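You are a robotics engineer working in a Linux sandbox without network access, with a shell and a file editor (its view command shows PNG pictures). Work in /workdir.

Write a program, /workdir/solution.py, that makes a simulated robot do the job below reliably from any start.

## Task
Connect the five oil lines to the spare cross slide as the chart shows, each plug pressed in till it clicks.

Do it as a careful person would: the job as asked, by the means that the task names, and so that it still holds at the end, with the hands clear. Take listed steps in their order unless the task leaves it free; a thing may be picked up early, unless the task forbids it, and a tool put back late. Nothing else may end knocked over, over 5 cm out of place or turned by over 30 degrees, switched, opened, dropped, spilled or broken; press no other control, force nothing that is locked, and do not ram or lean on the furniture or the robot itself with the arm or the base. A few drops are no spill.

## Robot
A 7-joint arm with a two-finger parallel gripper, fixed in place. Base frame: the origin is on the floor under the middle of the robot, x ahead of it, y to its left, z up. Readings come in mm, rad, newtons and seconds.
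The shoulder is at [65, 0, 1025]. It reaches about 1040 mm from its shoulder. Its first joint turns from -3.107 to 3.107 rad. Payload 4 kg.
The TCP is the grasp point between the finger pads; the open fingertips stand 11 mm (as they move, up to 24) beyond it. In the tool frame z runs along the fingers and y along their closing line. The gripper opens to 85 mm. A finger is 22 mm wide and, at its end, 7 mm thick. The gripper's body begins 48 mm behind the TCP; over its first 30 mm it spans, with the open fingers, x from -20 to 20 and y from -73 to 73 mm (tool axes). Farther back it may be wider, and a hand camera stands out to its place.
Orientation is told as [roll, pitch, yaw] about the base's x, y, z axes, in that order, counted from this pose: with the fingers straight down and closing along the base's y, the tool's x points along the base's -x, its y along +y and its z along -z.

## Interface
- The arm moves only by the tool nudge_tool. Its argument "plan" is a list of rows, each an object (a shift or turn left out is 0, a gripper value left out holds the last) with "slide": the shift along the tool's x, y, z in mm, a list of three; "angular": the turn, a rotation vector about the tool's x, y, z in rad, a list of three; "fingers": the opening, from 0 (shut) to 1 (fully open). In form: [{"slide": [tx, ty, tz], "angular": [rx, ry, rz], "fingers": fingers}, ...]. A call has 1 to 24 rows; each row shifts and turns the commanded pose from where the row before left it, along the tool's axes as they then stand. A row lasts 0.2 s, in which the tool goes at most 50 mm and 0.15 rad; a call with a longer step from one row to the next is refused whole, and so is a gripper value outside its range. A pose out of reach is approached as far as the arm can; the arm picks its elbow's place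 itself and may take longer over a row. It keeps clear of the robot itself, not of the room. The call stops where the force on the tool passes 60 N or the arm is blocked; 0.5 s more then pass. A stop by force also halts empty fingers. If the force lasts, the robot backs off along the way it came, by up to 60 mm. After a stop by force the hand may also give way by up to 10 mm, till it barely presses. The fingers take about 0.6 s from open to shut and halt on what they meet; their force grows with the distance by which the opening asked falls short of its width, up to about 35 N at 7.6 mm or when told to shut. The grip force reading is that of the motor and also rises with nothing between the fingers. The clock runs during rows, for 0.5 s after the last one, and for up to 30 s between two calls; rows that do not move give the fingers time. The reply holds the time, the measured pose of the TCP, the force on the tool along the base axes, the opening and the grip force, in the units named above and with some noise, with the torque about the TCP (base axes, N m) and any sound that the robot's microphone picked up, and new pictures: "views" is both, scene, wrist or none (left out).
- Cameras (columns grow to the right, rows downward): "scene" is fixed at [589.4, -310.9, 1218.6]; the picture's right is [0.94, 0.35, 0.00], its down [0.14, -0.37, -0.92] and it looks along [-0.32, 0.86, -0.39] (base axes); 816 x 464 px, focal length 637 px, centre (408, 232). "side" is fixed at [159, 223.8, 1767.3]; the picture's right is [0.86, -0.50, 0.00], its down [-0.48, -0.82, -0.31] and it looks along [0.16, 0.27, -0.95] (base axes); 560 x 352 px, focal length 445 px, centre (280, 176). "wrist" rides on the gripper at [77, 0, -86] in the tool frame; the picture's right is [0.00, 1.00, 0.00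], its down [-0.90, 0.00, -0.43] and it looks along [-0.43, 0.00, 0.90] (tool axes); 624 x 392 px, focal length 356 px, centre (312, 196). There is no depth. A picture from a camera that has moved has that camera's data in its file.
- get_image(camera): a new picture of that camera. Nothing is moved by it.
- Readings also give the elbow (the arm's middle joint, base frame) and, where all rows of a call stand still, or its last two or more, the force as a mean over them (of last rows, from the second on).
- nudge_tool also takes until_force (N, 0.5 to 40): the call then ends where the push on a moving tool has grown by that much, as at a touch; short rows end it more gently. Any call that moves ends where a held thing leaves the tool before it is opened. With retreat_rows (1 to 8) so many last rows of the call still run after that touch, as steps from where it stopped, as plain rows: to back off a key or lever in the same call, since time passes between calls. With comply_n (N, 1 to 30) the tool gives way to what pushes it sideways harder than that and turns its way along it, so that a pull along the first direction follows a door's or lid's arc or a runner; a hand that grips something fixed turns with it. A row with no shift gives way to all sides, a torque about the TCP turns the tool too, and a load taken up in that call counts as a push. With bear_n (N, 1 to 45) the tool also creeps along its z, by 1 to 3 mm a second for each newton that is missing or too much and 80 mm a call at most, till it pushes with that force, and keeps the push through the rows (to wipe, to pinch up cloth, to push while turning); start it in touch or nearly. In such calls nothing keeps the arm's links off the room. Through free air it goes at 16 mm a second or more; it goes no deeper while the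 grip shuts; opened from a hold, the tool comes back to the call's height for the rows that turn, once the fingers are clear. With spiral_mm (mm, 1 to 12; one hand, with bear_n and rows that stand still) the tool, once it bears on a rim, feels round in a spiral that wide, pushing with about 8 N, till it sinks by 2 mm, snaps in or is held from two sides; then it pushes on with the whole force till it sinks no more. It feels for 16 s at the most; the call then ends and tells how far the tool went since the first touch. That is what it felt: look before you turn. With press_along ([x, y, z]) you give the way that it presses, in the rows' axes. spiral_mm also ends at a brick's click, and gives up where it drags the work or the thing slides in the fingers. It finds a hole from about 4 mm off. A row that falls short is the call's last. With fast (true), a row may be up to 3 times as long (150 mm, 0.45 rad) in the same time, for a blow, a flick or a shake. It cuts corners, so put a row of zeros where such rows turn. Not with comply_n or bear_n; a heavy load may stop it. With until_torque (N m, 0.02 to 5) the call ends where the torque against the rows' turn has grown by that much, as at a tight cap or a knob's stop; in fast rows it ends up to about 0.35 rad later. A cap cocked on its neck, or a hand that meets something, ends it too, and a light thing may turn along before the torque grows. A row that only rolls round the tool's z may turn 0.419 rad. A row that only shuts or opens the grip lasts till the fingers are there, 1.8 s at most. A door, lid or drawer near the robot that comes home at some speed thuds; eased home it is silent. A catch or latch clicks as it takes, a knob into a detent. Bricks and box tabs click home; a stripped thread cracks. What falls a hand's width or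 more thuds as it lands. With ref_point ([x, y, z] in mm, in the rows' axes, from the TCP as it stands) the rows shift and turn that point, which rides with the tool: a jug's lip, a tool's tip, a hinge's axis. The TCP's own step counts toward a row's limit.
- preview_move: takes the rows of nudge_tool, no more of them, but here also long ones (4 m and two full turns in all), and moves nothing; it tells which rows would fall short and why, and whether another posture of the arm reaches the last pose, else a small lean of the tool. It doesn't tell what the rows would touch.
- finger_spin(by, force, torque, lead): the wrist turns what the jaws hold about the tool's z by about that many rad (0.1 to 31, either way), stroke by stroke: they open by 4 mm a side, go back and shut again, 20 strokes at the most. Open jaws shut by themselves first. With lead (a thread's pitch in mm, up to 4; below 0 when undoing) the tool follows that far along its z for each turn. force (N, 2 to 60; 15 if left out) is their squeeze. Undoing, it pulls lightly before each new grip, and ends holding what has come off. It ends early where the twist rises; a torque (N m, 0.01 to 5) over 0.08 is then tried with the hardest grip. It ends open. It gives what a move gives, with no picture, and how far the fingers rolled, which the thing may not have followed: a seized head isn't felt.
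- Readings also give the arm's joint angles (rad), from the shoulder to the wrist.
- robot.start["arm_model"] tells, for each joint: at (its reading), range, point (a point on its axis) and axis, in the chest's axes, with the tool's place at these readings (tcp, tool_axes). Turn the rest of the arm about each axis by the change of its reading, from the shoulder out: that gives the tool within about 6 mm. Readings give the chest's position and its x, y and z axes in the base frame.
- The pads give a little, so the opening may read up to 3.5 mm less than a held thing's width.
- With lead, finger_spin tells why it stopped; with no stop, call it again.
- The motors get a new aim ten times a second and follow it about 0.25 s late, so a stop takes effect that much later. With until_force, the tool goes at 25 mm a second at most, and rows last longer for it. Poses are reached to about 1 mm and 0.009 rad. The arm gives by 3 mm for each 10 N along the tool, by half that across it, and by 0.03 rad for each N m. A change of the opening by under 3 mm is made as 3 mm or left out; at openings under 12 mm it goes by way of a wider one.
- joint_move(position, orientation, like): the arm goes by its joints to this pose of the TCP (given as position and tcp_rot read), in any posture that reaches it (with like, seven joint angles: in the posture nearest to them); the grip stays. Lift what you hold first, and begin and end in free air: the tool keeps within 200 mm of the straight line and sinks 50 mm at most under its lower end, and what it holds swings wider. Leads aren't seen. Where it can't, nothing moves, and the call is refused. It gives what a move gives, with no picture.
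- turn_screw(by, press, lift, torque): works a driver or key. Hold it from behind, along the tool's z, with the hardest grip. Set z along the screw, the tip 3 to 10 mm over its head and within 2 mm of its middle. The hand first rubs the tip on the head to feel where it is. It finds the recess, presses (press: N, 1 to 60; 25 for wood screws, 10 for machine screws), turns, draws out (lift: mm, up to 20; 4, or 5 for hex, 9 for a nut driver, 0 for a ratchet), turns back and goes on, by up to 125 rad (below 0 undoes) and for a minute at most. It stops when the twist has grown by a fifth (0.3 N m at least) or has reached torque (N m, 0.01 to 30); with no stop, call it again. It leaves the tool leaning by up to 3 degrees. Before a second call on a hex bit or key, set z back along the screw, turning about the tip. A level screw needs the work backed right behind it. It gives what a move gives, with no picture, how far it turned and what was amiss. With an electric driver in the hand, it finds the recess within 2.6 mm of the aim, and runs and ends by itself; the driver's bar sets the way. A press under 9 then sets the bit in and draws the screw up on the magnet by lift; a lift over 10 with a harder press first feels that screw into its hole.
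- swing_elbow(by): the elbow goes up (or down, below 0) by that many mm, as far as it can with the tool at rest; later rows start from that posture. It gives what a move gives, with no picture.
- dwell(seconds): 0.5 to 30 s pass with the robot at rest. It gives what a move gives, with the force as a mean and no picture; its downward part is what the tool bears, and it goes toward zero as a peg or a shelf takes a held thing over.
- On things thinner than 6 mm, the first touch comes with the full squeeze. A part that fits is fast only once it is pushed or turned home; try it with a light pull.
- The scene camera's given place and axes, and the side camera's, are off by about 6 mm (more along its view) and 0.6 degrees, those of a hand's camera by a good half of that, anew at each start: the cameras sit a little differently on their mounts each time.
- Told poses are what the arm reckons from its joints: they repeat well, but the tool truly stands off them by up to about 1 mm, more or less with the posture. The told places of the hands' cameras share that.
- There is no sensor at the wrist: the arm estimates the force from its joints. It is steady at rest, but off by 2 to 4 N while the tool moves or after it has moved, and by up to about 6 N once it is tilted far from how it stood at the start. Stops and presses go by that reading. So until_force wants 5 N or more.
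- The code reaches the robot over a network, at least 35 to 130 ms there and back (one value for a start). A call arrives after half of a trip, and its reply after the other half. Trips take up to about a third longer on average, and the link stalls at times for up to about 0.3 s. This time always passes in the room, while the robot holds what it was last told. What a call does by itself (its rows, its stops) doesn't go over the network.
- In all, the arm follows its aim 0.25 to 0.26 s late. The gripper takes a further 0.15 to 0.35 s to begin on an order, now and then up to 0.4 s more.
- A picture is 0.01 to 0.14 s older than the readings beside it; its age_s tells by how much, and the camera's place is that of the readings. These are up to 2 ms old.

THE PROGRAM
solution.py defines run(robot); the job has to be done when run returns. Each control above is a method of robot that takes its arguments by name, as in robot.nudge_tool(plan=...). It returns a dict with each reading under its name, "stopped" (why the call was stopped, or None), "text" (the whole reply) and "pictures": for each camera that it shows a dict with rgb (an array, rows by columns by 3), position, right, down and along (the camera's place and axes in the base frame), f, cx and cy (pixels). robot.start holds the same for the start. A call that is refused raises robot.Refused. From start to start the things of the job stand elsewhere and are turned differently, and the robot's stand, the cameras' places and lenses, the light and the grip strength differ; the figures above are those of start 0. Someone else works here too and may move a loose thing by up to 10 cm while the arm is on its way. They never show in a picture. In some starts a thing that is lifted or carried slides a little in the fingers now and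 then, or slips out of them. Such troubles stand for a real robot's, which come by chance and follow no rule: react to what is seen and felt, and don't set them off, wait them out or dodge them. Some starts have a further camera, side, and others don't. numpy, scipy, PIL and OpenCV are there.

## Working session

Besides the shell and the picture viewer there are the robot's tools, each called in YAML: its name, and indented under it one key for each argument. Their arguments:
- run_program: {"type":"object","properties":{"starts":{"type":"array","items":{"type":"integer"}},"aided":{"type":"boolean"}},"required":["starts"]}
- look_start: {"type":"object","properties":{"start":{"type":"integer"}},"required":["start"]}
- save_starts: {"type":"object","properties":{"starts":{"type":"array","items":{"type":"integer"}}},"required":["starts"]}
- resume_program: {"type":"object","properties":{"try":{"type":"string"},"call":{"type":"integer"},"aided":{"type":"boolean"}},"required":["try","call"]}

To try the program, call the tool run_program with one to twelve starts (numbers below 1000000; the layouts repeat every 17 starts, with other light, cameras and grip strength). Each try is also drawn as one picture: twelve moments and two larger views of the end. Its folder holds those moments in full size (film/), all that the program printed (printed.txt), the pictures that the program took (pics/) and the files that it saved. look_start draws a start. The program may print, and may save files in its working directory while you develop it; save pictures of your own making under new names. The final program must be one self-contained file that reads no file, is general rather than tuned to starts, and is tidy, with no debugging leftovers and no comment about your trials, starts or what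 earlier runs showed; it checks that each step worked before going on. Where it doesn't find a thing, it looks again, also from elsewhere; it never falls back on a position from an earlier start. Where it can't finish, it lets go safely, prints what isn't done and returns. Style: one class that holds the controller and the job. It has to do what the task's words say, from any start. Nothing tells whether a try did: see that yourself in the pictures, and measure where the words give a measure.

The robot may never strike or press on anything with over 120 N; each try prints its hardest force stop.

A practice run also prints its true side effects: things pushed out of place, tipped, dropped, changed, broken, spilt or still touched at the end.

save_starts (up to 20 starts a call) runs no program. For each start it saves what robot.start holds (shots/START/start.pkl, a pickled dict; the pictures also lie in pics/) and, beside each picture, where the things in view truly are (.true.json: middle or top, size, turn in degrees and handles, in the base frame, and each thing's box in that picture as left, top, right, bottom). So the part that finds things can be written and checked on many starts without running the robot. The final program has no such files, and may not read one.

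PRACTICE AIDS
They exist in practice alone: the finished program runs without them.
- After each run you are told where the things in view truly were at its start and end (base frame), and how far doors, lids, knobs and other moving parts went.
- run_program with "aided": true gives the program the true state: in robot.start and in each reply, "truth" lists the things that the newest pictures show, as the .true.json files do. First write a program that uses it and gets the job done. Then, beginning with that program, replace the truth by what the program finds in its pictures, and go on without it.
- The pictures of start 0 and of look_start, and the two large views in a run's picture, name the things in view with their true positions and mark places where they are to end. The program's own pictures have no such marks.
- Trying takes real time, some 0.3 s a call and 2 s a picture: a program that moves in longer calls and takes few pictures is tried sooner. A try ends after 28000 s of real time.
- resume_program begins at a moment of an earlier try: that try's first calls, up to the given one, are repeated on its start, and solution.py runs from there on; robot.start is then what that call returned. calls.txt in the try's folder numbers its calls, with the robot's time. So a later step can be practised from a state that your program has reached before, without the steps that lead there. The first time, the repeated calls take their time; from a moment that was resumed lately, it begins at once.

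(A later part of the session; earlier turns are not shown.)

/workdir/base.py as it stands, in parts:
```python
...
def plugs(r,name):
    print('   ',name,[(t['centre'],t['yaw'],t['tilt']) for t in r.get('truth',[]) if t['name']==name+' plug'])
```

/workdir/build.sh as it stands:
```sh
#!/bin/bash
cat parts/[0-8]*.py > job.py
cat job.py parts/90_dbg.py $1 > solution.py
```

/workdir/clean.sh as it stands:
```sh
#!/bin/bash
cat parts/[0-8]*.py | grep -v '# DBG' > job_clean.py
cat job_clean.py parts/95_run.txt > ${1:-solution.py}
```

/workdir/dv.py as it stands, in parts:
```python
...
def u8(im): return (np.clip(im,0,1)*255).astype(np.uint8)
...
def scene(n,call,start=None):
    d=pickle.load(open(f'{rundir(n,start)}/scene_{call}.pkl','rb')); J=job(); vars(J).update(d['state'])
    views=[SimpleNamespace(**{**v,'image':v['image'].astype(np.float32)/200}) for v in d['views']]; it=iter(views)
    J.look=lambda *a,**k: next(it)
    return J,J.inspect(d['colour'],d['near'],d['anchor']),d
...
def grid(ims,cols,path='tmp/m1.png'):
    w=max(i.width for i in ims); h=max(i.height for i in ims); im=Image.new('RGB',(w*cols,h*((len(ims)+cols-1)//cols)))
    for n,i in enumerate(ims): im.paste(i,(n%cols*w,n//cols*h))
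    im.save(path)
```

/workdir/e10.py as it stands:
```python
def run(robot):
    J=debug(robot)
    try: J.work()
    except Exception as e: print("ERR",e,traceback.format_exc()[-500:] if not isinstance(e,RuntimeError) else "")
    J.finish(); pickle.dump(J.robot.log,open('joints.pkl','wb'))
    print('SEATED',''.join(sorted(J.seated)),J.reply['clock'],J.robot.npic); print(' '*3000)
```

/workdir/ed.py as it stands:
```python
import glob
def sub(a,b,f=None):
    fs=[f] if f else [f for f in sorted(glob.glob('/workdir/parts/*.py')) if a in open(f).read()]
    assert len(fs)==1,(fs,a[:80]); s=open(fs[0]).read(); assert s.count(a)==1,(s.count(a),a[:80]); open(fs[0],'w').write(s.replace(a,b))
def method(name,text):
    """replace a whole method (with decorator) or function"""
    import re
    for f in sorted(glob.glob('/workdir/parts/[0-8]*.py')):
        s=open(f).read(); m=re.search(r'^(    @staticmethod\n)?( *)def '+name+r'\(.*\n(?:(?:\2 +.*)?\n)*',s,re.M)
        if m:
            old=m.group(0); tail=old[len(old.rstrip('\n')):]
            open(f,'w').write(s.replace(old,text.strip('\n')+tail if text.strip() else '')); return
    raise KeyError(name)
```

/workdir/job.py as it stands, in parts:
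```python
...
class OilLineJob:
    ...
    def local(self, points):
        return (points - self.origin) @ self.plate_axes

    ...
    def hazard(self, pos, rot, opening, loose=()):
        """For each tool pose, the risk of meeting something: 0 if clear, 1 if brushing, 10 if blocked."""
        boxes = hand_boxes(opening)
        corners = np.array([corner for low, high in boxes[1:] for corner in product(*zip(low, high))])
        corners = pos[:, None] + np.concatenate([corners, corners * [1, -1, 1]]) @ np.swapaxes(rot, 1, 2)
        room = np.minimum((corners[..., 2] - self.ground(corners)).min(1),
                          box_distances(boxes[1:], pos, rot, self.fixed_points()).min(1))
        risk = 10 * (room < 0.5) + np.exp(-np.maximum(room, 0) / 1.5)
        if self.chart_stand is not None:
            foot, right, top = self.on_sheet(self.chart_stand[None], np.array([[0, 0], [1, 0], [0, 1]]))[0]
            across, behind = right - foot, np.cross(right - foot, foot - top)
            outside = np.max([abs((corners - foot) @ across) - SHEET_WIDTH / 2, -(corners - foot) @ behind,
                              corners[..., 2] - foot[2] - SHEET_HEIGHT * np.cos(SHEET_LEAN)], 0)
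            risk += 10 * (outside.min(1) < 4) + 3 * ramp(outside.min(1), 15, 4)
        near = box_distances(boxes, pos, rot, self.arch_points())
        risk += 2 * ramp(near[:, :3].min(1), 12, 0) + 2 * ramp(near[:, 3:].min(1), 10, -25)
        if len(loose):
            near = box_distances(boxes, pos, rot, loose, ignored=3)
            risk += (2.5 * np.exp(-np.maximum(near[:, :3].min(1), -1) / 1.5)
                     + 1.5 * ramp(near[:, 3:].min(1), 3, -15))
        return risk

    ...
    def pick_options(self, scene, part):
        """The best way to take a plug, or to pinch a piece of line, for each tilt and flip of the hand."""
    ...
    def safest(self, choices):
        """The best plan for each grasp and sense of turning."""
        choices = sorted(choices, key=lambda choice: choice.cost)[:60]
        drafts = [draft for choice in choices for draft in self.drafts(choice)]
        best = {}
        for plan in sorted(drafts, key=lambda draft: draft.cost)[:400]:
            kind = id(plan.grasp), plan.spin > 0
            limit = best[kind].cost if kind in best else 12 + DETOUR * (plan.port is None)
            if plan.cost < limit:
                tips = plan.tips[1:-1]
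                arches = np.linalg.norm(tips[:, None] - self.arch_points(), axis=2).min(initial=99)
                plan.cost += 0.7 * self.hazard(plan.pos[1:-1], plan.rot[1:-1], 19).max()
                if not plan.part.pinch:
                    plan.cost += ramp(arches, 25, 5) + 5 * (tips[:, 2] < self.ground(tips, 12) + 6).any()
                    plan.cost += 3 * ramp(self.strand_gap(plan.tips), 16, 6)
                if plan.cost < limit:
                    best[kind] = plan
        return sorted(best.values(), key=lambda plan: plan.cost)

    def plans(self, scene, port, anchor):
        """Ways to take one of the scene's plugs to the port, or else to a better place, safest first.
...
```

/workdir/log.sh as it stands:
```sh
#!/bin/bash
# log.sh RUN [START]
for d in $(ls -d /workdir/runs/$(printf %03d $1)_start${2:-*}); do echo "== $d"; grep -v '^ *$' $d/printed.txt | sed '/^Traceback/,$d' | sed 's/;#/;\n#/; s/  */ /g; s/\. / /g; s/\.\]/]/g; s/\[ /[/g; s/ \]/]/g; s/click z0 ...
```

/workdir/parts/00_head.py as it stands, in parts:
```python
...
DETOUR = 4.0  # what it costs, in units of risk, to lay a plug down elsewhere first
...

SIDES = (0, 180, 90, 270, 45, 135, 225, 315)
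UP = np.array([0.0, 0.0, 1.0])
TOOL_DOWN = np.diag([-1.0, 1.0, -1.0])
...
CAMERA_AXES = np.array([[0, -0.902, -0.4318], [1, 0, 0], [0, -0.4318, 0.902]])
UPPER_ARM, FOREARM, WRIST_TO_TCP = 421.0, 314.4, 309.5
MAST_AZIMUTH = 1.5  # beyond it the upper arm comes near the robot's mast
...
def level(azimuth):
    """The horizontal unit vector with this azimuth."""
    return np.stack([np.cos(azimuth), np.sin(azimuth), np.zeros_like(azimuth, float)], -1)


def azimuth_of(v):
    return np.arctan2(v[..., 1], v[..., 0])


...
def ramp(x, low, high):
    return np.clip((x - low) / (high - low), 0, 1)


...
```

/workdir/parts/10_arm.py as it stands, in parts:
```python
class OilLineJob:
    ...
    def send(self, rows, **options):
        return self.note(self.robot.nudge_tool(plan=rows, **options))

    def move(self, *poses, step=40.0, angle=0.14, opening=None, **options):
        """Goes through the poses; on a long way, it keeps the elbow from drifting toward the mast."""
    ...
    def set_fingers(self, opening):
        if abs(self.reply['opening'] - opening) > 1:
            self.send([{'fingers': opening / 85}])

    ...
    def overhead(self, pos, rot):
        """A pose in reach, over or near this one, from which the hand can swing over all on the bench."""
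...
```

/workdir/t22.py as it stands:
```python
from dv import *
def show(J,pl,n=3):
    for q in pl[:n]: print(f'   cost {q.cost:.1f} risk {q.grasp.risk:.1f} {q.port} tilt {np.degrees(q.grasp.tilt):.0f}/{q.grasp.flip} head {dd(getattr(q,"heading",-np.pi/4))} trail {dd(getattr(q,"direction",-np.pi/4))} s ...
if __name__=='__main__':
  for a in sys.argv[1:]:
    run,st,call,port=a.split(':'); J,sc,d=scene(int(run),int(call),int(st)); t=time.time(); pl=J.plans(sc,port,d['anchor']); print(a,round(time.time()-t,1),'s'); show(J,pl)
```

```bash
cd /workdir && cat > tmp/e.py <<'EOF'
from ed import *
method('let_go','''    def slip_out(self, pos, rot):
        """Goes by way of a pose to high over the bench; tells whether it got clear without pulling."""
        self.move((pos, rot), self.overhead(pos, rot), step=25.0, until_force=7)
        if self.reply['stopped']: print('   HOOKED', self.local(self.pos).round(), self.force)  # DBG
        return not self.reply['stopped'] or self.pos[2] > self.origin[2] + 265

    def let_go(self, opening=26):
        """Opens the fingers a little and takes the hand up and away. If a line hangs on its knuckles
        or its camera, it slackens the line and slips out to another side."""
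        self.set_fingers(max(opening, self.reply['opening'] + 7 * (self.reply['grip_force'] > 10)))
        rot, slack = self.rot, self.pos + 35 * UP
        if self.slip_out(self.pos - 100 * rot[:, 2], rot):
            return
        sides = slack + 80 * level(azimuth_of(rot[:, 1]) + np.radians([0, 180, 90, 270, 45, 135, 225, 315]))
        for side in sides[self.hazard(sides, np.array([rot] * len(sides)), opening) < 10]:
            self.move((slack, rot), step=25.0, until_force=12)
            if self.slip_out(side, rot):
                return
''')
sub("SIDES = (0, 180, 90, 270, 45, 135, 225, 315)\n","")
sub("self.send([{'fingers': opening / 85}])","self.send([{'fingers': min(opening / 85, 1.0)}])")
sub("""        risk += 2 * ramp(near[:, :3].min(1), 12, 0) + 2 * ramp(near[:, 3:].min(1), 10, -25)
""","""        risk += 2 * ramp(near[:, :3].min(1), 12, 0) + 2 * ramp(near[:, 3:].min(1), 10, -25)
        risk += 4 * ramp(near[:, CAMERA_BOX], 20, 0)  # the camera's bracket would hook under an arch
""")
sub("UPPER_ARM, FOREARM","CAMERA_BOX = 6  # the camera's place among the hand's boxes\nUPPER_ARM, FOREARM")
sub("""            limit = best[kind].cost if kind in best else 12 + DETOUR * (plan.port is None)
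""","""            limit = best[kind].cost if kind in best else daring + DETOUR * (plan.port is None)
""")
sub("""        best = {}
        for plan in sorted(drafts""","""        best, daring = {}, 12 + self.tried['aside'] + self.tried['missed']
        for plan in sorted(drafts""")
EOF
PYTHONPATH=. python tmp/e.py; ./build.sh e10.py; cat > t74.py <<'EOF'
from t22 import *
for call in (1756,1793,1829,1921):
    J,sc,d=scene(35,call,136); pl=J.plans(sc,'1','B'); print(call, len(pl)); show(J,pl,2); show(J,[p for p in pl if not p.part.slack],3)
    p=sc.plugs[0]; print('  direct',sorted(round(g.risk,1) for _,g in J.pick_options(sc,p))[:3],'pinch',sorted(round(g.risk,1) for _,g in J.pick_options(sc,SimpleNamespace(**{**vars(p),'pinch':True})))[:3])
    if call==1793: grid([Image.fromarray(u8(v.image)) for v in sc.views],3)
EOF
python t74.py
```

```text
1756 13
   cost 11.1 risk 0.9 None tilt 65/1 head 0 trail 140 spin 1 top 124 68.26968917347754 False [-191.   91.   15.] [-242.  130.    9.]
   cost 11.5 risk 0.9 None tilt 65/1 head 0 trail 140 spin 1 top 139 83.7539099385645 False [-189.   78.   23.] [-242.  130.    9.]
  direct [] pinch [np.float64(9.3), np.float64(9.3), np.float64(10.8)]
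1793 10
   cost 13.8 risk 1.3 None tilt 65/1 head 0 trail 125 spin -16 top 125 69.75784586720472 False [-182.  107.   16.] [-236.  179.    9.]
   cost 14.2 risk 1.3 None tilt 65/1 head 0 trail 125 spin -10 top 172 116.41334250194024 False [-186.   68.   40.] [-212.  173.    9.]
  direct [] pinch [np.float64(9.2), np.float64(9.3)]
1829 12
   cost 15.8 risk 1.0 None tilt 65/1 head 0 trail 140 spin 61 top 126 70.42204366272367 False [-183.  118.   15.] [-242.  130.    9.]
   cost 16.5 risk 0.9 None tilt 65/1 head 0 trail 125 spin -8 top 172 116.40199677765828 False [-186.   77.   34.] [-212.  173.    9.]
  direct [] pinch [np.float64(10.4), np.float64(11.0)]
1921 7
   cost 19.7 risk 1.4 None tilt 65/1 head 0 trail 140 spin 51 top 132 68.82511748347653 False [-191.  145.   35.] [-242.  130.    9.]
   cost 20.0 risk 0.4 None tilt 45/1 head 0 trail 180 spin 91 top 133 68.82511748347653 False [-191.  145.   35.] [-242.  130.    9.]
  direct [] pinch [np.float64(11.6), np.float64(12.4)]
```

View /workdir/tmp/m1.png

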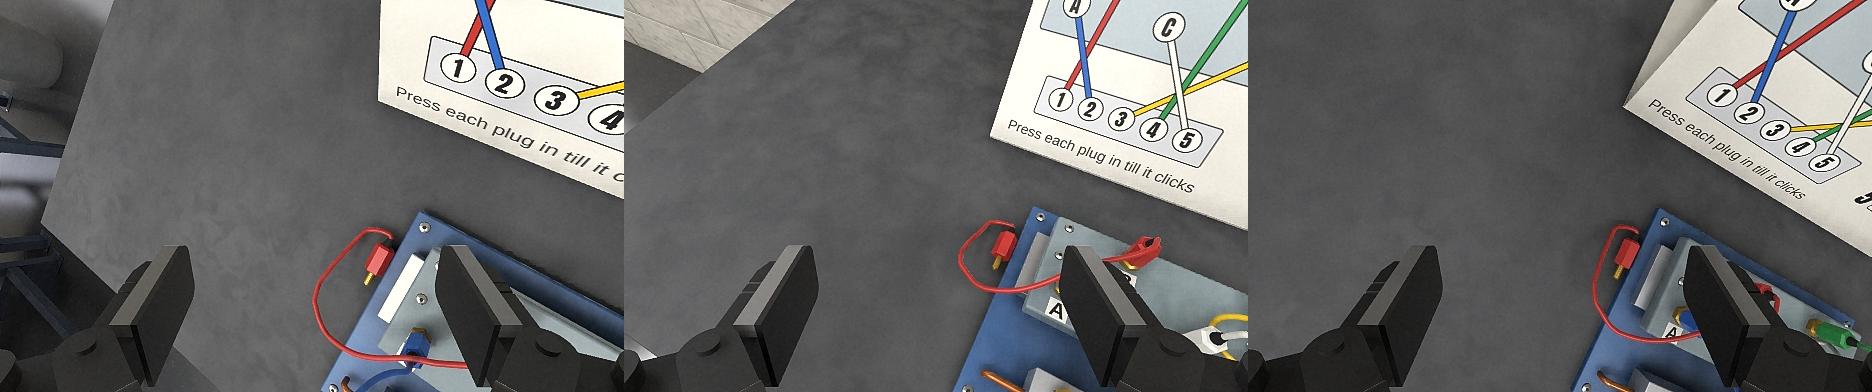

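```bash
cd /workdir && ./build.sh e10.py && python -c "import ast;ast.parse(open('solution.py').read())" && rm -rf parts_036 && cp -r parts parts_041
```

```text
(no output)
```

run_program:
  starts: [153,154,156,158,160,161,163,164,166,167,168,169]
  aided: true

```text
start 153: the program ran to its end; ended at 1818 s after 1178 calls; force stops 0; side effects: none; picture: runs/041_start153/film.png
truly, at the start (base frame, mm): red oil line middle [562.0, 384.0, 743.0]; red plug middle [600.0, 473.0, 748.0], turned -35.0 degrees; red plug middle [633.0, 450.0, 748.0], turned -35.0 degrees; blue oil line middle [251.0, 707.0, 743.0]; blue plug middle [326.0, 769.0, 748.0], turned -62.0 degrees; blue plug middle [345.0, 734.0, 748.0], turned -62.0 degrees; yellow oil line middle [421.0, 263.0, 743.0]; yellow plug middle [495.0, 325.0, 748.0], turned -62.0 degrees; yellow plug middle [513.0, 290.0, 748.0], turned -62.0 degrees; green oil line middle [44.0, 646.0, 743.0]; green plug middle [61.0, 742.0, 748.0], turned -22.0 degrees; green plug middle [98.0, 727.0, 748.0], turned -22.0 degrees; white oil line middle [149.0, 749.0, 743.0]; white plug middle [204.0, 832.0, 748.0], turned -57.0 degrees; white plug middle [226.0, 798.0, 748.0], turned -57.0 degrees
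truly, at the end (base frame, mm): red oil line middle [370.0, 580.0, 813.0]; red plug middle [313.0, 513.0, 801.0], turned -106.0 degrees; red plug middle [419.0, 591.0, 801.0], turned 105.0 degrees; blue oil line middle [329.0, 541.0, 890.0]; blue plug middle [353.0, 586.0, 801.0], turned -164.0 degrees; blue plug middle [338.0, 488.0, 801.0], turned -49.0 degrees; yellow oil line middle [428.0, 497.0, 839.0]; yellow plug middle [363.0, 463.0, 801.0], turned -179.0 degrees; yellow plug middle [487.0, 452.0, 801.0], turned -147.0 degrees; green oil line middle [450.0, 449.0, 823.0]; green plug middle [492.0, 517.0, 801.0], turned 89.0 degrees; green plug middle [389.0, 437.0, 801.0], turned 156.0 degrees; white oil line middle [437.0, 456.0, 816.0]; white plug middle [414.0, 412.0, 801.0], turned -113.0 degrees; white plug middle [420.0, 519.0, 801.0], turned -101.0 degrees

start 154: the program ran to its end; ended at 1534 s after 903 calls; force stops 0; side effects: none; picture: runs/041_start154/film.png
truly, at the start (base frame, mm): red oil line middle [638.0, 181.0, 751.0]; red plug middle [721.0, 229.0, 748.0], turned -71.0 degrees; red plug middle [734.0, 191.0, 748.0], turned -71.0 degrees; blue oil line middle [250.0, 468.0, 743.0]; blue plug middle [308.0, 545.0, 748.0], turned -49.0 degrees; blue plug middle [335.0, 515.0, 748.0], turned -49.0 degrees; yellow oil line middle [567.0, 63.0, 743.0]; yellow plug middle [584.0, 158.0, 748.0], turned -22.0 degrees; yellow plug middle [621.0, 143.0, 748.0], turned -22.0 degrees; green oil line middle [239.0, 665.0, 743.0]; green plug middle [330.0, 700.0, 748.0], turned -81.0 degrees; green plug middle [336.0, 661.0, 748.0], turned -81.0 degrees; white oil line middle [103.0, 507.0, 743.0]; white plug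 middle [185.0, 558.0, 748.0], turned -70.0 degrees; white plug middle [199.0, 520.0, 748.0], turned -70.0 degrees
truly, at the end (base frame, mm): red oil line middle [418.0, 352.0, 864.0]; red plug middle [348.0, 336.0, 801.0], turned 150.0 degrees; red plug middle [454.0, 414.0, 801.0], turned 179.0 degrees; blue oil line middle [370.0, 379.0, 811.0]; blue plug middle [388.0, 409.0, 801.0], turned -149.0 degrees; blue plug middle [373.0, 311.0, 801.0], turned -5.0 degrees; yellow oil line middle [458.0, 253.0, 884.0]; yellow plug middle [399.0, 286.0, 801.0], turned 38.0 degrees; yellow plug middle [522.0, 275.0, 801.0], turned 44.0 degrees; green oil line middle [479.0, 275.0, 823.0]; green plug middle [527.0, 341.0, 801.0], turned 60.0 degrees; green plug middle [424.0, 260.0, 801.0], turned -125.0 degrees; white oil line middle [499.0, 280.0, 836.0]; white plug middle [456.0, 342.0, 801.0], turned 92.0 degrees; white plug middle [450.0, 235.0, 801.0], turned -162.0 degrees

start 156: the program ran to its end; ended at 1792 s after 1167 calls; force stops 0; side effects: none; picture: runs/041_start156/film.png
truly, at the start (base frame, mm): red oil line middle [633.0, 290.0, 743.0]; red plug middle [674.0, 377.0, 748.0], turned -37.0 degrees; red plug middle [706.0, 353.0, 748.0], turned -37.0 degrees; blue oil line middle [192.0, 485.0, 743.0]; blue plug middle [233.0, 573.0, 748.0], turned -37.0 degrees; blue plug middle [265.0, 549.0, 748.0], turned -37.0 degrees; yellow oil line middle [467.0, 251.0, 743.0]; yellow plug middle [532.0, 324.0, 748.0], turned -56.0 degrees; yellow plug middle [554.0, 291.0, 748.0], turned -56.0 degrees; green oil line middle [199.0, 711.0, 743.0]; green plug middle [228.0, 789.0, 748.0], turned -9.0 degrees; green plug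 middle [267.0, 782.0, 748.0], turned -9.0 degrees; white oil line middle [126.0, 587.0, 743.0]; white plug middle [186.0, 663.0, 748.0], turned -50.0 degrees; white plug middle [211.0, 633.0, 748.0], turned -50.0 degrees; oil line chart middle [560.0, 653.0, 873.0], turned -29.0 degrees
truly, at the end (base frame, mm): red oil line middle [365.0, 520.0, 848.0]; red plug middle [419.0, 520.0, 801.0], turned 143.0 degrees; red plug middle [313.0, 443.0, 801.0], turned 61.0 degrees; blue oil line middle [315.0, 493.0, 823.0]; blue plug middle [353.0, 515.0, 801.0], turned -124.0 degrees; blue plug middle [338.0, 417.0, 801.0], turned 75.0 degrees; yellow oil line middle [428.0, 419.0, 820.0]; yellow plug middle [364.0, 392.0, 801.0], turned -93.0 degrees; yellow plug middle [487.0, 381.0, 801.0], turned -161.0 degrees; green oil line middle [449.0, 383.0, 826.0]; green plug middle [492.0, 447.0, 801.0], turned 63.0 degrees; green plug middle [389.0, 366.0, 801.0], turned 171.0 degrees; white oil line middle [396.0, 414.0, 821.0]; white plug middle [419.0, 448.0, 804.0], turned 103.0 degrees; white plug middle [414.0, 341.0, 801.0], turned -144.0 degrees

start 158: the program ran to its end; ended at 1872 s after 1054 calls; force stops 0; side effects: none; picture: runs/041_start158/film.png
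truly, at the start (base frame, mm): red oil line middle [553.0, 200.0, 743.0]; red plug middle [638.0, 246.0, 748.0], turned -73.0 degrees; red plug middle [649.0, 208.0, 748.0], turned -73.0 degrees; blue oil line middle [110.0, 395.0, 743.0]; blue plug middle [164.0, 475.0, 748.0], turned -45.0 degrees; blue plug middle [192.0, 447.0, 748.0], turned -45.0 degrees; yellow oil line middle [403.0, 193.0, 743.0]; yellow plug middle [476.0, 260.0, 748.0], turned -70.0 degrees; yellow plug middle [490.0, 222.0, 748.0], turned -70.0 degrees; green oil line middle [181.0, 621.0, 743.0]; green plug middle [230.0, 705.0, 748.0], turned -42.0 degrees; green plug middle [260.0, 678.0, 748.0], turned -42.0 degrees; white oil line middle [113.0, 593.0, 745.0]; white plug middle [200.0, 632.0, 748.0], turned -80.0 degrees; white plug middle [211.0, 593.0, 748.0], turned -78.0 degrees; oil line chart middle [588.0, 565.0, 873.0], turned -48.0 degrees
truly, at the end (base frame, mm): red oil line middle [278.0, 450.0, 847.0]; red plug middle [348.0, 450.0, 801.0], turned 150.0 degrees; red plug middle [242.0, 372.0, 801.0], turned 107.0 degrees; blue oil line middle [290.0, 400.0, 881.0]; blue plug middle [282.0, 445.0, 801.0], turned 106.0 degrees; blue plug middle [267.0, 346.0, 801.0], turned 112.0 degrees; yellow oil line middle [370.0, 298.0, 812.0]; yellow plug middle [293.0, 321.0, 801.0], turned -60.0 degrees; yellow plug middle [416.0, 311.0, 801.0], turned 59.0 degrees; green oil line middle [394.0, 312.0, 813.0]; green plug middle [421.0, 376.0, 801.0], turned 45.0 degrees; green plug middle [318.0, 296.0, 801.0], turned -175.0 degrees; white oil line middle [360.0, 307.0, 825.0]; white plug middle [344.0, 270.0, 801.0], turned -105.0 degrees; white plug middle [349.0,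 378.0, 801.0], turned -105.0 degrees

start 160: the program ran to its end; ended at 1785 s after 1290 calls; force stops 0; side effects: none; picture: runs/041_start160/film.png
truly, at the start (base frame, mm): red oil line middle [596.0, 251.0, 743.0]; red plug middle [655.0, 327.0, 748.0], turned -49.0 degrees; red plug middle [681.0, 297.0, 748.0], turned -49.0 degrees; blue oil line middle [134.0, 448.0, 743.0]; blue plug middle [208.0, 511.0, 748.0], turned -57.0 degrees; blue plug middle [226.0, 477.0, 748.0], turned -63.0 degrees; yellow oil line middle [430.0, 162.0, 743.0]; yellow plug middle [465.0, 252.0, 748.0], turned -33.0 degrees; yellow plug middle [498.0, 230.0, 748.0], turned -33.0 degrees; green oil line middle [-73.0, 608.0, 743.0]; green plug middle [8.0, 661.0, 748.0], turned -69.0 degrees; green plug middle [22.0, 624.0, 748.0], turned -69.0 degrees; white oil line middle [127.0, 535.0, 743.0]; white plug middle [144.0, 630.0, 748.0], turned -22.0 degrees; white plug middle [182.0, 616.0, 748.0], turned -22.0 degrees
truly, at the end (base frame, mm): red oil line middle [327.0, 477.0, 816.0]; red plug middle [383.0, 485.0, 801.0], turned 179.0 degrees; red plug middle [277.0, 407.0, 801.0], turned 45.0 degrees; blue oil line middle [326.0, 434.0, 880.0]; blue plug middle [317.0, 480.0, 801.0], turned 134.0 degrees; blue plug middle [303.0, 382.0, 801.0], turned 59.0 degrees; yellow oil line middle [384.0, 342.0, 812.0]; yellow plug middle [328.0, 356.0, 801.0], turned -136.0 degrees; yellow plug middle [452.0, 346.0, 801.0], turned 59.0 degrees; green oil line middle [403.0, 344.0, 817.0]; green plug middle [457.0, 411.0, 801.0], turned 69.0 degrees; green plug middle [354.0, 331.0, 801.0], turned -115.0 degrees; white oil line middle [415.0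, 364.0, 819.0]; white plug middle [379.0, 306.0, 801.0], turned -73.0 degrees; white plug middle [384.0, 413.0, 801.0], turned 14.0 degrees; oil line chart middle [520.0, 594.0, 873.0], turned -35.0 degrees

start 161: the program ran to its end; ended at 2054 s after 1250 calls; force stops 0; side effects: none; picture: runs/041_start161/film.png
truly, at the start (base frame, mm): red oil line middle [531.0, 28.0, 743.0]; red plug middle [567.0, 118.0, 748.0], turned -34.0 degrees; red plug middle [600.0, 96.0, 748.0], turned -34.0 degrees; blue oil line middle [203.0, 492.0, 743.0]; blue plug middle [260.0, 570.0, 748.0], turned -48.0 degrees; blue plug middle [287.0, 540.0, 748.0], turned -48.0 degrees; yellow oil line middle [398.0, 169.0, 743.0]; yellow plug middle [489.0, 199.0, 748.0], turned -83.0 degrees; yellow plug middle [494.0, 160.0, 748.0], turned -83.0 degrees; green oil line middle [3.0, 605.0, 743.0]; green plug middle [38.0, 695.0, 748.0], turned -33.0 degrees; green plug middle [72.0, 673.0, 748.0], turned -33.0 degrees; white oil line middle [209.0, 637.0, 743.0]; white plug middle [237.0, 730.0, 748.0], turned -28.0 degrees; white plug middle [272.0, 711.0, 748.0], turned -28.0 degrees
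truly, at the end (base frame, mm): red oil line middle [329.0, 485.0, 839.0]; red plug middle [383.0, 485.0, 801.0], turned 150.0 degrees; red plug middle [277.0, 407.0, 801.0], turned 33.0 degrees; blue oil line middle [281.0, 412.0, 833.0]; blue plug middle [317.0, 480.0, 801.0], turned -148.0 degrees; blue plug middle [302.0, 382.0, 801.0], turned 135.0 degrees; yellow oil line middle [415.0, 310.0, 834.0]; yellow plug middle [328.0, 356.0, 801.0], turned -76.0 degrees; yellow plug middle [451.0, 346.0, 801.0], turned 74.0 degrees; green oil line middle [403.0, 346.0, 817.0]; green plug middle [457.0, 411.0, 801.0], turned 60.0 degrees; green plug middle [353.0, 332.0, 802.0], turned 164.0 degrees; white oil line middle [328.0, 367.0, 827.0]; white plug middle [384.0, 413.0, 801.0], turned -19.0 degrees; white plug middle [378.0, 306.0, 801.0], turned -104.0 degrees; oil line chart middle [546.0, 603.0, 873.0], turned -26.0 degrees

start 163: the program ran to its end; ended at 2114 s after 1202 calls; force stops 0; side effects: none; picture: runs/041_start163/film.png
truly, at the start (base frame, mm): red oil line middle [711.0, 193.0, 743.0]; red plug middle [793.0, 244.0, 748.0], turned -70.0 degrees; red plug middle [807.0, 207.0, 748.0], turned -70.0 degrees; blue oil line middle [367.0, 516.0, 743.0]; blue plug middle [417.0, 599.0, 748.0], turned -42.0 degrees; blue plug middle [446.0, 572.0, 748.0], turned -42.0 degrees; yellow oil line middle [538.0, 179.0, 743.0]; yellow plug middle [599.0, 254.0, 748.0], turned -51.0 degrees; yellow plug middle [624.0, 223.0, 748.0], turned -51.0 degrees; green oil line middle [186.0, 561.0, 743.0]; green plug middle [180.0, 658.0, 748.0], turned -8.0 degrees; green plug middle [219.0, 653.0, 748.0], turned -8.0 degrees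; white oil line middle [270.0, 631.0, 743.0]; white plug middle [351.0, 688.0, 748.0], turned -80.0 degrees; white plug middle [359.0, 649.0, 748.0], turned -79.0 degrees
truly, at the end (base frame, mm): red oil line middle [467.0, 468.0, 838.0]; red plug middle [419.0, 407.0, 801.0], turned -13.0 degrees; red plug middle [525.0, 485.0, 801.0], turned 135.0 degrees; blue oil line middle [468.0, 433.0, 880.0]; blue plug middle [459.0, 480.0, 801.0], turned 151.0 degrees; blue plug middle [444.0, 382.0, 801.0], turned 31.0 degrees; yellow oil line middle [523.0, 319.0, 852.0]; yellow plug middle [469.0, 356.0, 801.0], turned -165.0 degrees; yellow plug middle [593.0, 346.0, 801.0], turned 79.0 degrees; green oil line middle [581.0, 338.0, 839.0]; green plug middle [495.0, 331.0, 801.0], turned 161.0 degrees; green plug middle [598.0, 412.0, 801.0], turned 71.0 degrees; white oil line middle [565.0, 344.0, 831.0]; white plug middle [526.0, 413.0, 801.0], turned 126.0 degrees; white plug middle [520.0, 306.0, 801.0], turned 180.0 degrees

start 164: the program ran to its end; ended at 1707 s after 1125 calls; force stops 0; side effects: none; picture: runs/041_start164/film.png
truly, at the start (base frame, mm): red oil line middle [716.0, 263.0, 743.0]; red plug middle [731.0, 358.0, 748.0], turned -21.0 degrees; red plug middle [768.0, 344.0, 748.0], turned -21.0 degrees; blue oil line middle [276.0, 448.0, 743.0]; blue plug middle [331.0, 528.0, 748.0], turned -47.0 degrees; blue plug middle [359.0, 498.0, 748.0], turned -47.0 degrees; yellow oil line middle [512.0, 138.0, 743.0]; yellow plug middle [563.0, 220.0, 748.0], turned -44.0 degrees; yellow plug middle [592.0, 192.0, 748.0], turned -44.0 degrees; green oil line middle [114.0, 603.0, 743.0]; green plug middle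 [164.0, 686.0, 748.0], turned -43.0 degrees; green plug middle [193.0, 658.0, 748.0], turned -43.0 degrees; white oil line middle [187.0, 506.0, 743.0]; white plug middle [223.0, 596.0, 748.0], turned -34.0 degrees; white plug middle [256.0, 574.0, 748.0], turned -34.0 degrees
truly, at the end (base frame, mm): red oil line middle [451.0, 383.0, 858.0]; red plug middle [383.0, 372.0, 801.0], turned -75.0 degrees; red plug middle [489.0, 450.0, 801.0], turned -121.0 degrees; blue oil line middle [393.0, 430.0, 839.0]; blue plug middle [424.0, 445.0, 801.0], turned -164.0 degrees; blue plug middle [408.0, 347.0, 801.0], turned 76.0 degrees; yellow oil line middle [491.0, 281.0, 825.0]; yellow plug middle [434.0, 321.0, 801.0], turned -147.0 degrees; yellow plug middle [558.0, 311.0, 801.0], turned 72.0 degrees; green oil line middle [516.0, 290.0, 822.0]; green plug middle [563.0, 376.0, 801.0], turned 89.0 degrees; green plug middle [460.0, 296.0, 801.0], turned -175.0 degrees; white oil line middle [442.0, 323.0, 841.0]; white plug middle [491.0, 378.0, 801.0], turned 101.0 degrees; white plug middle [485.0, 270.0, 801.0], turned -133.0 degrees

start 166: the program ran to its end; ended at 1388 s after 844 calls; force stops 0; side effects: none; picture: runs/041_start166/film.png
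truly, at the start (base frame, mm): red oil line middle [453.0, 137.0, 743.0]; red plug middle [530.0, 196.0, 748.0], turned -64.0 degrees; red plug middle [547.0, 160.0, 748.0], turned -64.0 degrees; blue oil line middle [216.0, 632.0, 743.0]; blue plug middle [255.0, 721.0, 748.0], turned -35.0 degrees; blue plug middle [288.0, 698.0, 748.0], turned -35.0 degrees; yellow oil line middle [510.0, 280.0, 743.0]; yellow plug middle [559.0, 364.0, 748.0], turned -42.0 degrees; yellow plug middle [589.0, 337.0, 748.0], turned -42.0 degrees; green oil line middle [-33.0, 728.0, 743.0]; green plug middle [52.0, 774.0, 748.0], turned -74.0 degrees; green plug middle [64.0, 736.0, 748.0], turned -73.0 degrees; white oil line middle [56.0, 595.0, 743.0]; white plug middle [112.0, 675.0, 748.0], turned -47.0 degrees; white plug middle [139.0, 646.0, 748.0], turned -47.0 degrees
truly, at the end (base frame, mm): red oil line middle [300.0, 507.0, 816.0]; red plug middle [242.0, 443.0, 801.0], turned -127.0 degrees; red plug middle [348.0, 520.0, 801.0], turned 75.0 degrees; blue oil line middle [314.0, 464.0, 859.0]; blue plug middle [282.0, 515.0, 801.0], turned 178.0 degrees; blue plug middle [267.0, 417.0, 801.0], turned 75.0 degrees; yellow oil line middle [361.0, 413.0, 834.0]; yellow plug middle [416.0, 381.0, 801.0], turned 58.0 degrees; yellow plug middle [293.0, 392.0, 801.0], turned -177.0 degrees; green oil line middle [395.0, 386.0, 817.0]; green plug middle [318.0, 366.0, 801.0], turned -75.0 degrees; green plug middle [421.0, 447.0, 801.0], turned 74.0 degrees; white oil line middle [335.0, 406.0, 816.0]; white plug middle [349.0, 448.0, 801.0], turned 87.0 degrees; white plug middle [344.0, 341.0, 801.0], turned -132.0 degrees

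start 167: the program ran to its end; ended at 3313 s after 1722 calls; force stops 0; side effects: none; picture: runs/041_start167/film.png
truly, at the start (base frame, mm): red oil line middle [649.0, 199.0, 743.0]; red plug middle [711.0, 273.0, 748.0], turned -52.0 degrees; red plug middle [736.0, 242.0, 748.0], turned -52.0 degrees; blue oil line middle [184.0, 511.0, 743.0]; blue plug middle [240.0, 590.0, 748.0], turned -47.0 degrees; blue plug middle [267.0, 561.0, 748.0], turned -47.0 degrees; yellow oil line middle [528.0, 299.0, 743.0]; yellow plug middle [612.0, 351.0, 748.0], turned -76.0 degrees; yellow plug middle [622.0, 312.0, 748.0], turned -76.0 degrees; green oil line middle [208.0, 756.0, 743.0]; green plug middle [207.0, 854.0, 748.0], turned -12.0 degrees; green plug middle [246.0, 843.0, 748.0], turned -9.0 degrees; white oil line middle [228.0, 672.0, 743.0]; white plug middle [281.0, 754.0, 748.0], turned -43.0 degrees; white plug middle [304.0, 728.0, 748.0], turned -43.0 degrees
truly, at the end (base frame, mm): red oil line middle [484.0, 579.0, 773.0]; red plug middle [454.0, 556.0, 801.0], turned 91.0 degrees; red plug middle [416.0, 682.0, 748.0], turned 48.0 degrees; blue oil line middle [352.0, 537.0, 850.0]; blue plug middle [388.0, 551.0, 801.0], turned 166.0 degrees; blue plug middle [373.0, 453.0, 801.0], turned 135.0 degrees; yellow oil line middle [467.0, 460.0, 812.0]; yellow plug middle [399.0, 427.0, 801.0], turned -92.0 degrees; yellow plug middle [522.0, 417.0, 801.0], turned 138.0 degrees; green oil line middle [502.0, 409.0, 855.0]; green plug middle [424.0, 402.0, 801.0], turned -102.0 degrees; green plug middle [527.0, 482.0, 801.0], turned 89.0 degrees; white oil line middle [404.0, 435.0, 817.0]; white plug middle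 [455.0, 484.0, 804.0], turned 35.0 degrees; white plug middle [449.0, 376.0, 801.0], turned -163.0 degrees

start 168: the program ran to its end; ended at 1641 s after 994 calls; force stops 0; side effects: none; picture: runs/041_start168/film.png
truly, at the start (base frame, mm): red oil line middle [629.0, 158.0, 743.0]; red plug middle [714.0, 202.0, 748.0], turned -75.0 degrees; red plug middle [725.0, 163.0, 748.0], turned -75.0 degrees; blue oil line middle [264.0, 557.0, 746.0]; blue plug middle [354.0, 586.0, 748.0], turned -84.0 degrees; blue plug middle [362.0, 551.0, 748.0], turned -84.0 degrees; yellow oil line middle [461.0, 130.0, 743.0]; yellow plug middle [519.0, 207.0, 748.0], turned -48.0 degrees; yellow plug middle [545.0, 177.0, 748.0], turned -48.0 degrees; green oil line middle [169.0, 671.0, 743.0]; green plug middle [213.0, 757.0, 748.0], turned -39.0 degrees; green plug middle [245.0, 732.0, 748.0], turned -39.0 degrees; white oil line middle [281.0, 586.0, 743.0]; white plug middle [302.0, 680.0, 748.0], turned -25.0 degrees; white plug middle [339.0, 664.0, 748.0], turned -24.0 degrees; oil line chart middle [642.0, 523.0, 873.0], turned -49.0 degrees
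truly, at the end (base frame, mm): red oil line middle [355.0, 422.0, 826.0]; red plug middle [418.0, 450.0, 801.0], turned -91.0 degrees; red plug middle [313.0, 372.0, 801.0], turned -31.0 degrees; blue oil line middle [335.0, 417.0, 812.0]; blue plug middle [353.0, 445.0, 801.0], turned -150.0 degrees; blue plug middle [338.0, 347.0, 804.0], turned 0.0 degrees; yellow oil line middle [415.0, 335.0, 867.0]; yellow plug middle [487.0, 311.0, 801.0], turned 56.0 degrees; yellow plug middle [363.0, 321.0, 801.0], turned -167.0 degrees; green oil line middle [449.0, 310.0, 819.0]; green plug middle [492.0, 376.0, 801.0], turned 60.0 degrees; green plug middle [389.0, 296.0, 801.0], turned 166.0 degrees; white oil line middle [377.0, 326.0, 824.0]; white plug middle [420.0, 378.0, 801.0], turned 73.0 degrees; white plug middle [414.0, 270.0, 801.0], turned -149.0 degrees

start 169: the program ran to its end; ended at 1698 s after 1041 calls; force stops 0; side effects: none; picture: runs/041_start169/film.png
truly, at the start (base frame, mm): red oil line middle [607.0, 70.0, 743.0]; red plug middle [684.0, 128.0, 748.0], turned -65.0 degrees; red plug middle [701.0, 92.0, 748.0], turned -65.0 degrees; blue oil line middle [251.0, 482.0, 743.0]; blue plug middle [331.0, 534.0, 748.0], turned -66.0 degrees; blue plug middle [346.0, 499.0, 748.0], turned -68.0 degrees; yellow oil line middle [561.0, 135.0, 743.0]; yellow plug middle [583.0, 229.0, 748.0], turned -25.0 degrees; yellow plug middle [619.0, 212.0, 748.0], turned -25.0 degrees; green oil line middle [86.0, 615.0, 743.0]; green plug middle [161.0, 676.0, 748.0], turned -63.0 degrees; green plug middle [180.0, 640.0, 748.0], turned -63.0 degrees; white oil line middle [205.0, 552.0, 753.0]; white plug middle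 [276.0, 613.0, 748.0], turned 132.0 degrees; white plug middle [291.0, 589.0, 748.0], turned 106.0 degrees; oil line chart middle [599.0, 539.0, 873.0], turned -52.0 degrees
truly, at the end (base frame, mm): red oil line middle [409.0, 406.0, 828.0]; red plug middle [454.0, 414.0, 801.0], turned 128.0 degrees; red plug middle [348.0, 337.0, 801.0], turned 29.0 degrees; blue oil line middle [422.0, 330.0, 848.0]; blue plug middle [373.0, 311.0, 801.0], turned 102.0 degrees; blue plug middle [388.0, 409.0, 801.0], turned 59.0 degrees; yellow oil line middle [432.0, 279.0, 818.0]; yellow plug middle [522.0, 275.0, 801.0], turned 43.0 degrees; yellow plug middle [399.0, 286.0, 801.0], turned 151.0 degrees; green oil line middle [487.0, 272.0, 824.0]; green plug middle [527.0, 341.0, 801.0], turned 59.0 degrees; green plug middle [424.0, 260.0, 801.0], turned 172.0 degrees; white oil line middle [409.0, 292.0, 850.0]; white plug middle [455.0, 342.0, 801.0], turned 54.0 degrees; white plug middle [450.0, 235.0, 801.0], turned 76.0 degrees; oil line chart middle [599.0, 539.0, 873.0], turned -52.0 degrees
```

```bash
cd /workdir && W=330 ./log.sh 41 156 | grep -v '^ swing' | sed -n '/white->5/,/red->B/p' | head -50; W=330 ./log.sh 41 156 | tail -3;  W=330 ./log.sh 41 168 | grep -v '^ swing' | sed -n '/blue->A/,$p'; W=200 ./log.sh 41 | grep -E '^==|HOOKED|pop'
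```

```text
# 435 t=747 white->5
 445 saw [-278 59 8] h85 d0 s0.90 [-318 63 8] h84 d-0 s0.89 true [-318 66 8] [-278 61 8]
 again [0.3 0.1 0] 0.61
 454 pick ok #0 cost 6.1 risk 0.8 tilt 45/-1 head -45 trail 15 spin -130 top 338 open 18.3
 tilt 3 rim 0.6 taps 5.3 at [-1.1 0.1] press 2.6 [-0 -2 22] click z0; eased 0.0 z0; left z0
 line near socket yellow 43 [-0.9 1.8 2.1]
# 500 CLEAR C of yellow
 516 pick ok #0 cost 8.0 risk 7.4 ASIDE PINCH 0 [-1 82 52]>[-14 109 46] tilt 125/-1 head 0 trail 0 spin 0 top 82 open 6.6
 ! 517 nudge_tool stopped in row 2: the held thing left the tool; the commanded pose is [416.6, 465.8, 821.6] [1.6, -1.6, -1.0] 
# 529 t=919 white->C
 539 saw [296 90 10] h9 d14 s0.85 true [298 89 10] [72 -0 61]
 547 pick ok #0 cost 4.8 risk 1.0 tilt 55/1 head 180 trail -48 spin 171 top 244 open 16.0
 tilt 4 rim -0.2 taps 0.6 0.2 6.4 at [3.1 -0.6] press 9.4 [-1 -2 28] z5; eased -0.4 z5; shoulder 4.2 press 4.8 [-4 -2 35] click z1; eased 1.6 z3; press 5.0 [-1 -3 21] z2; eased 0.3 z2; again 1.4; left z3
# 666 t=1103 red->B
EMPTY set() TRUE 1:1 B:1 2:1 A:1 3:1 E:1 4:1 D:1 5:1 C:4
All five lines are connected.
SEATED 12345ABCDE 1791.6 144
# 651 t=1103 blue->A
 659 saw [-188 164 8] h68 d0 s0.80 [-161 154 8] h62 d0 s0.80 true [-187 166 8] [-159 155 8]
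 669 pick ok #0 cost 6.7 risk 0.4 ASIDE PINCH 37 [-203 130 10]>[-330 100 9] tilt 65/1 head 0 trail -167 spin 131 top 93 open 2.5
# 686 t=1206 blue->A
 696 saw [-332 113 8] h151 d0 s0.82 true [-334 114 8] [-174 194 8]
 again [-0.1 0.1 0] 0.53
 705 pick ok #0 cost 7.1 risk 0.9 tilt 45/-1 head -45 trail 135 spin 164 top 331 open 18.5
 tilt 2 rim 1.0 taps 7.1 at [-0.4 0] press 3.7 [-0 -1 20] click z0; eased 0.0 z0; left z0
# 762 t=1338 blue->2
 770 saw [-262 224 8] h155 d-0 s0.84 true [-95 80 61] [-263 225 8]
 778 pick ok #0 cost 4.6 risk 0.4 tilt 45/1 head 165 trail 126 spin 10 top 141 open 18.5
 tilt 0 rim 0.8 taps 6.6 at [0.2 -0.6] press 4.0 [-4 0 26] click z0; eased 0.3 z0; left z2
# 830 t=1449 red->1
 838 saw [-178 49 8] h-176 d0 s0.81 true [-52 130 61] [-180 49 9]
 846 pick ok #0 cost 7.8 risk 0.8 ASIDE tilt 85/1 head 0 trail 165 spin -19 top 53 open 18.5
# 860 t=1520 red->1
 870 saw [-198 166 8] h151 d0 s0.83 true [-53 129 61] [-199 167 8]
 878 pick ok #0 cost 4.5 risk 0.5 tilt 65/1 head -165 trail 81 spin 44 top 140 open 18.5
 tilt 0 rim 1.0 taps 6.0 at [0.1 -0.2] press 4.3 [-1 -1 10] click z0; eased -0.1 z0; left z0
EMPTY set() TRUE 1:1 B:1 2:4 A:1 3:1 E:1 4:1 D:1 5:1 C:1
All five lines are connected.
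SEATED 12345ABCDE 1640.8 140
== /workdir/runs/041_start153
== /workdir/runs/041_start154
== /workdir/runs/041_start156
== /workdir/runs/041_start158
 HOOKED [-159 -52 201] [1.2 -1.8 -1.4]
 HOOKED [-98 5 109] [2 -3.5 -2.2]
== /workdir/runs/041_start160
== /workdir/runs/041_start161
 HOOKED [169 8 69] [-2.4 2.5 1.9]
 HOOKED [131 85 114] [-1.5 -1.3 -4.7]
 HOOKED [-64 -48 134] [4.9 -1.5 -1.8]
 HOOKED [-65 -6 110] [0.3 -5.4 -0.2]
 HOOKED [-31 -24 112] [-0.3 1.5 -1.2]
== /workdir/runs/041_start163
== /workdir/runs/041_start164
 HOOKED [132 -34 80] [-4.2 2.9 1.2]
== /workdir/runs/041_start166
== /workdir/runs/041_start167
 HOOKED [-86 0 103] [4.3 0.2 2.2]
== /workdir/runs/041_start168
== /workdir/runs/041_start169
```

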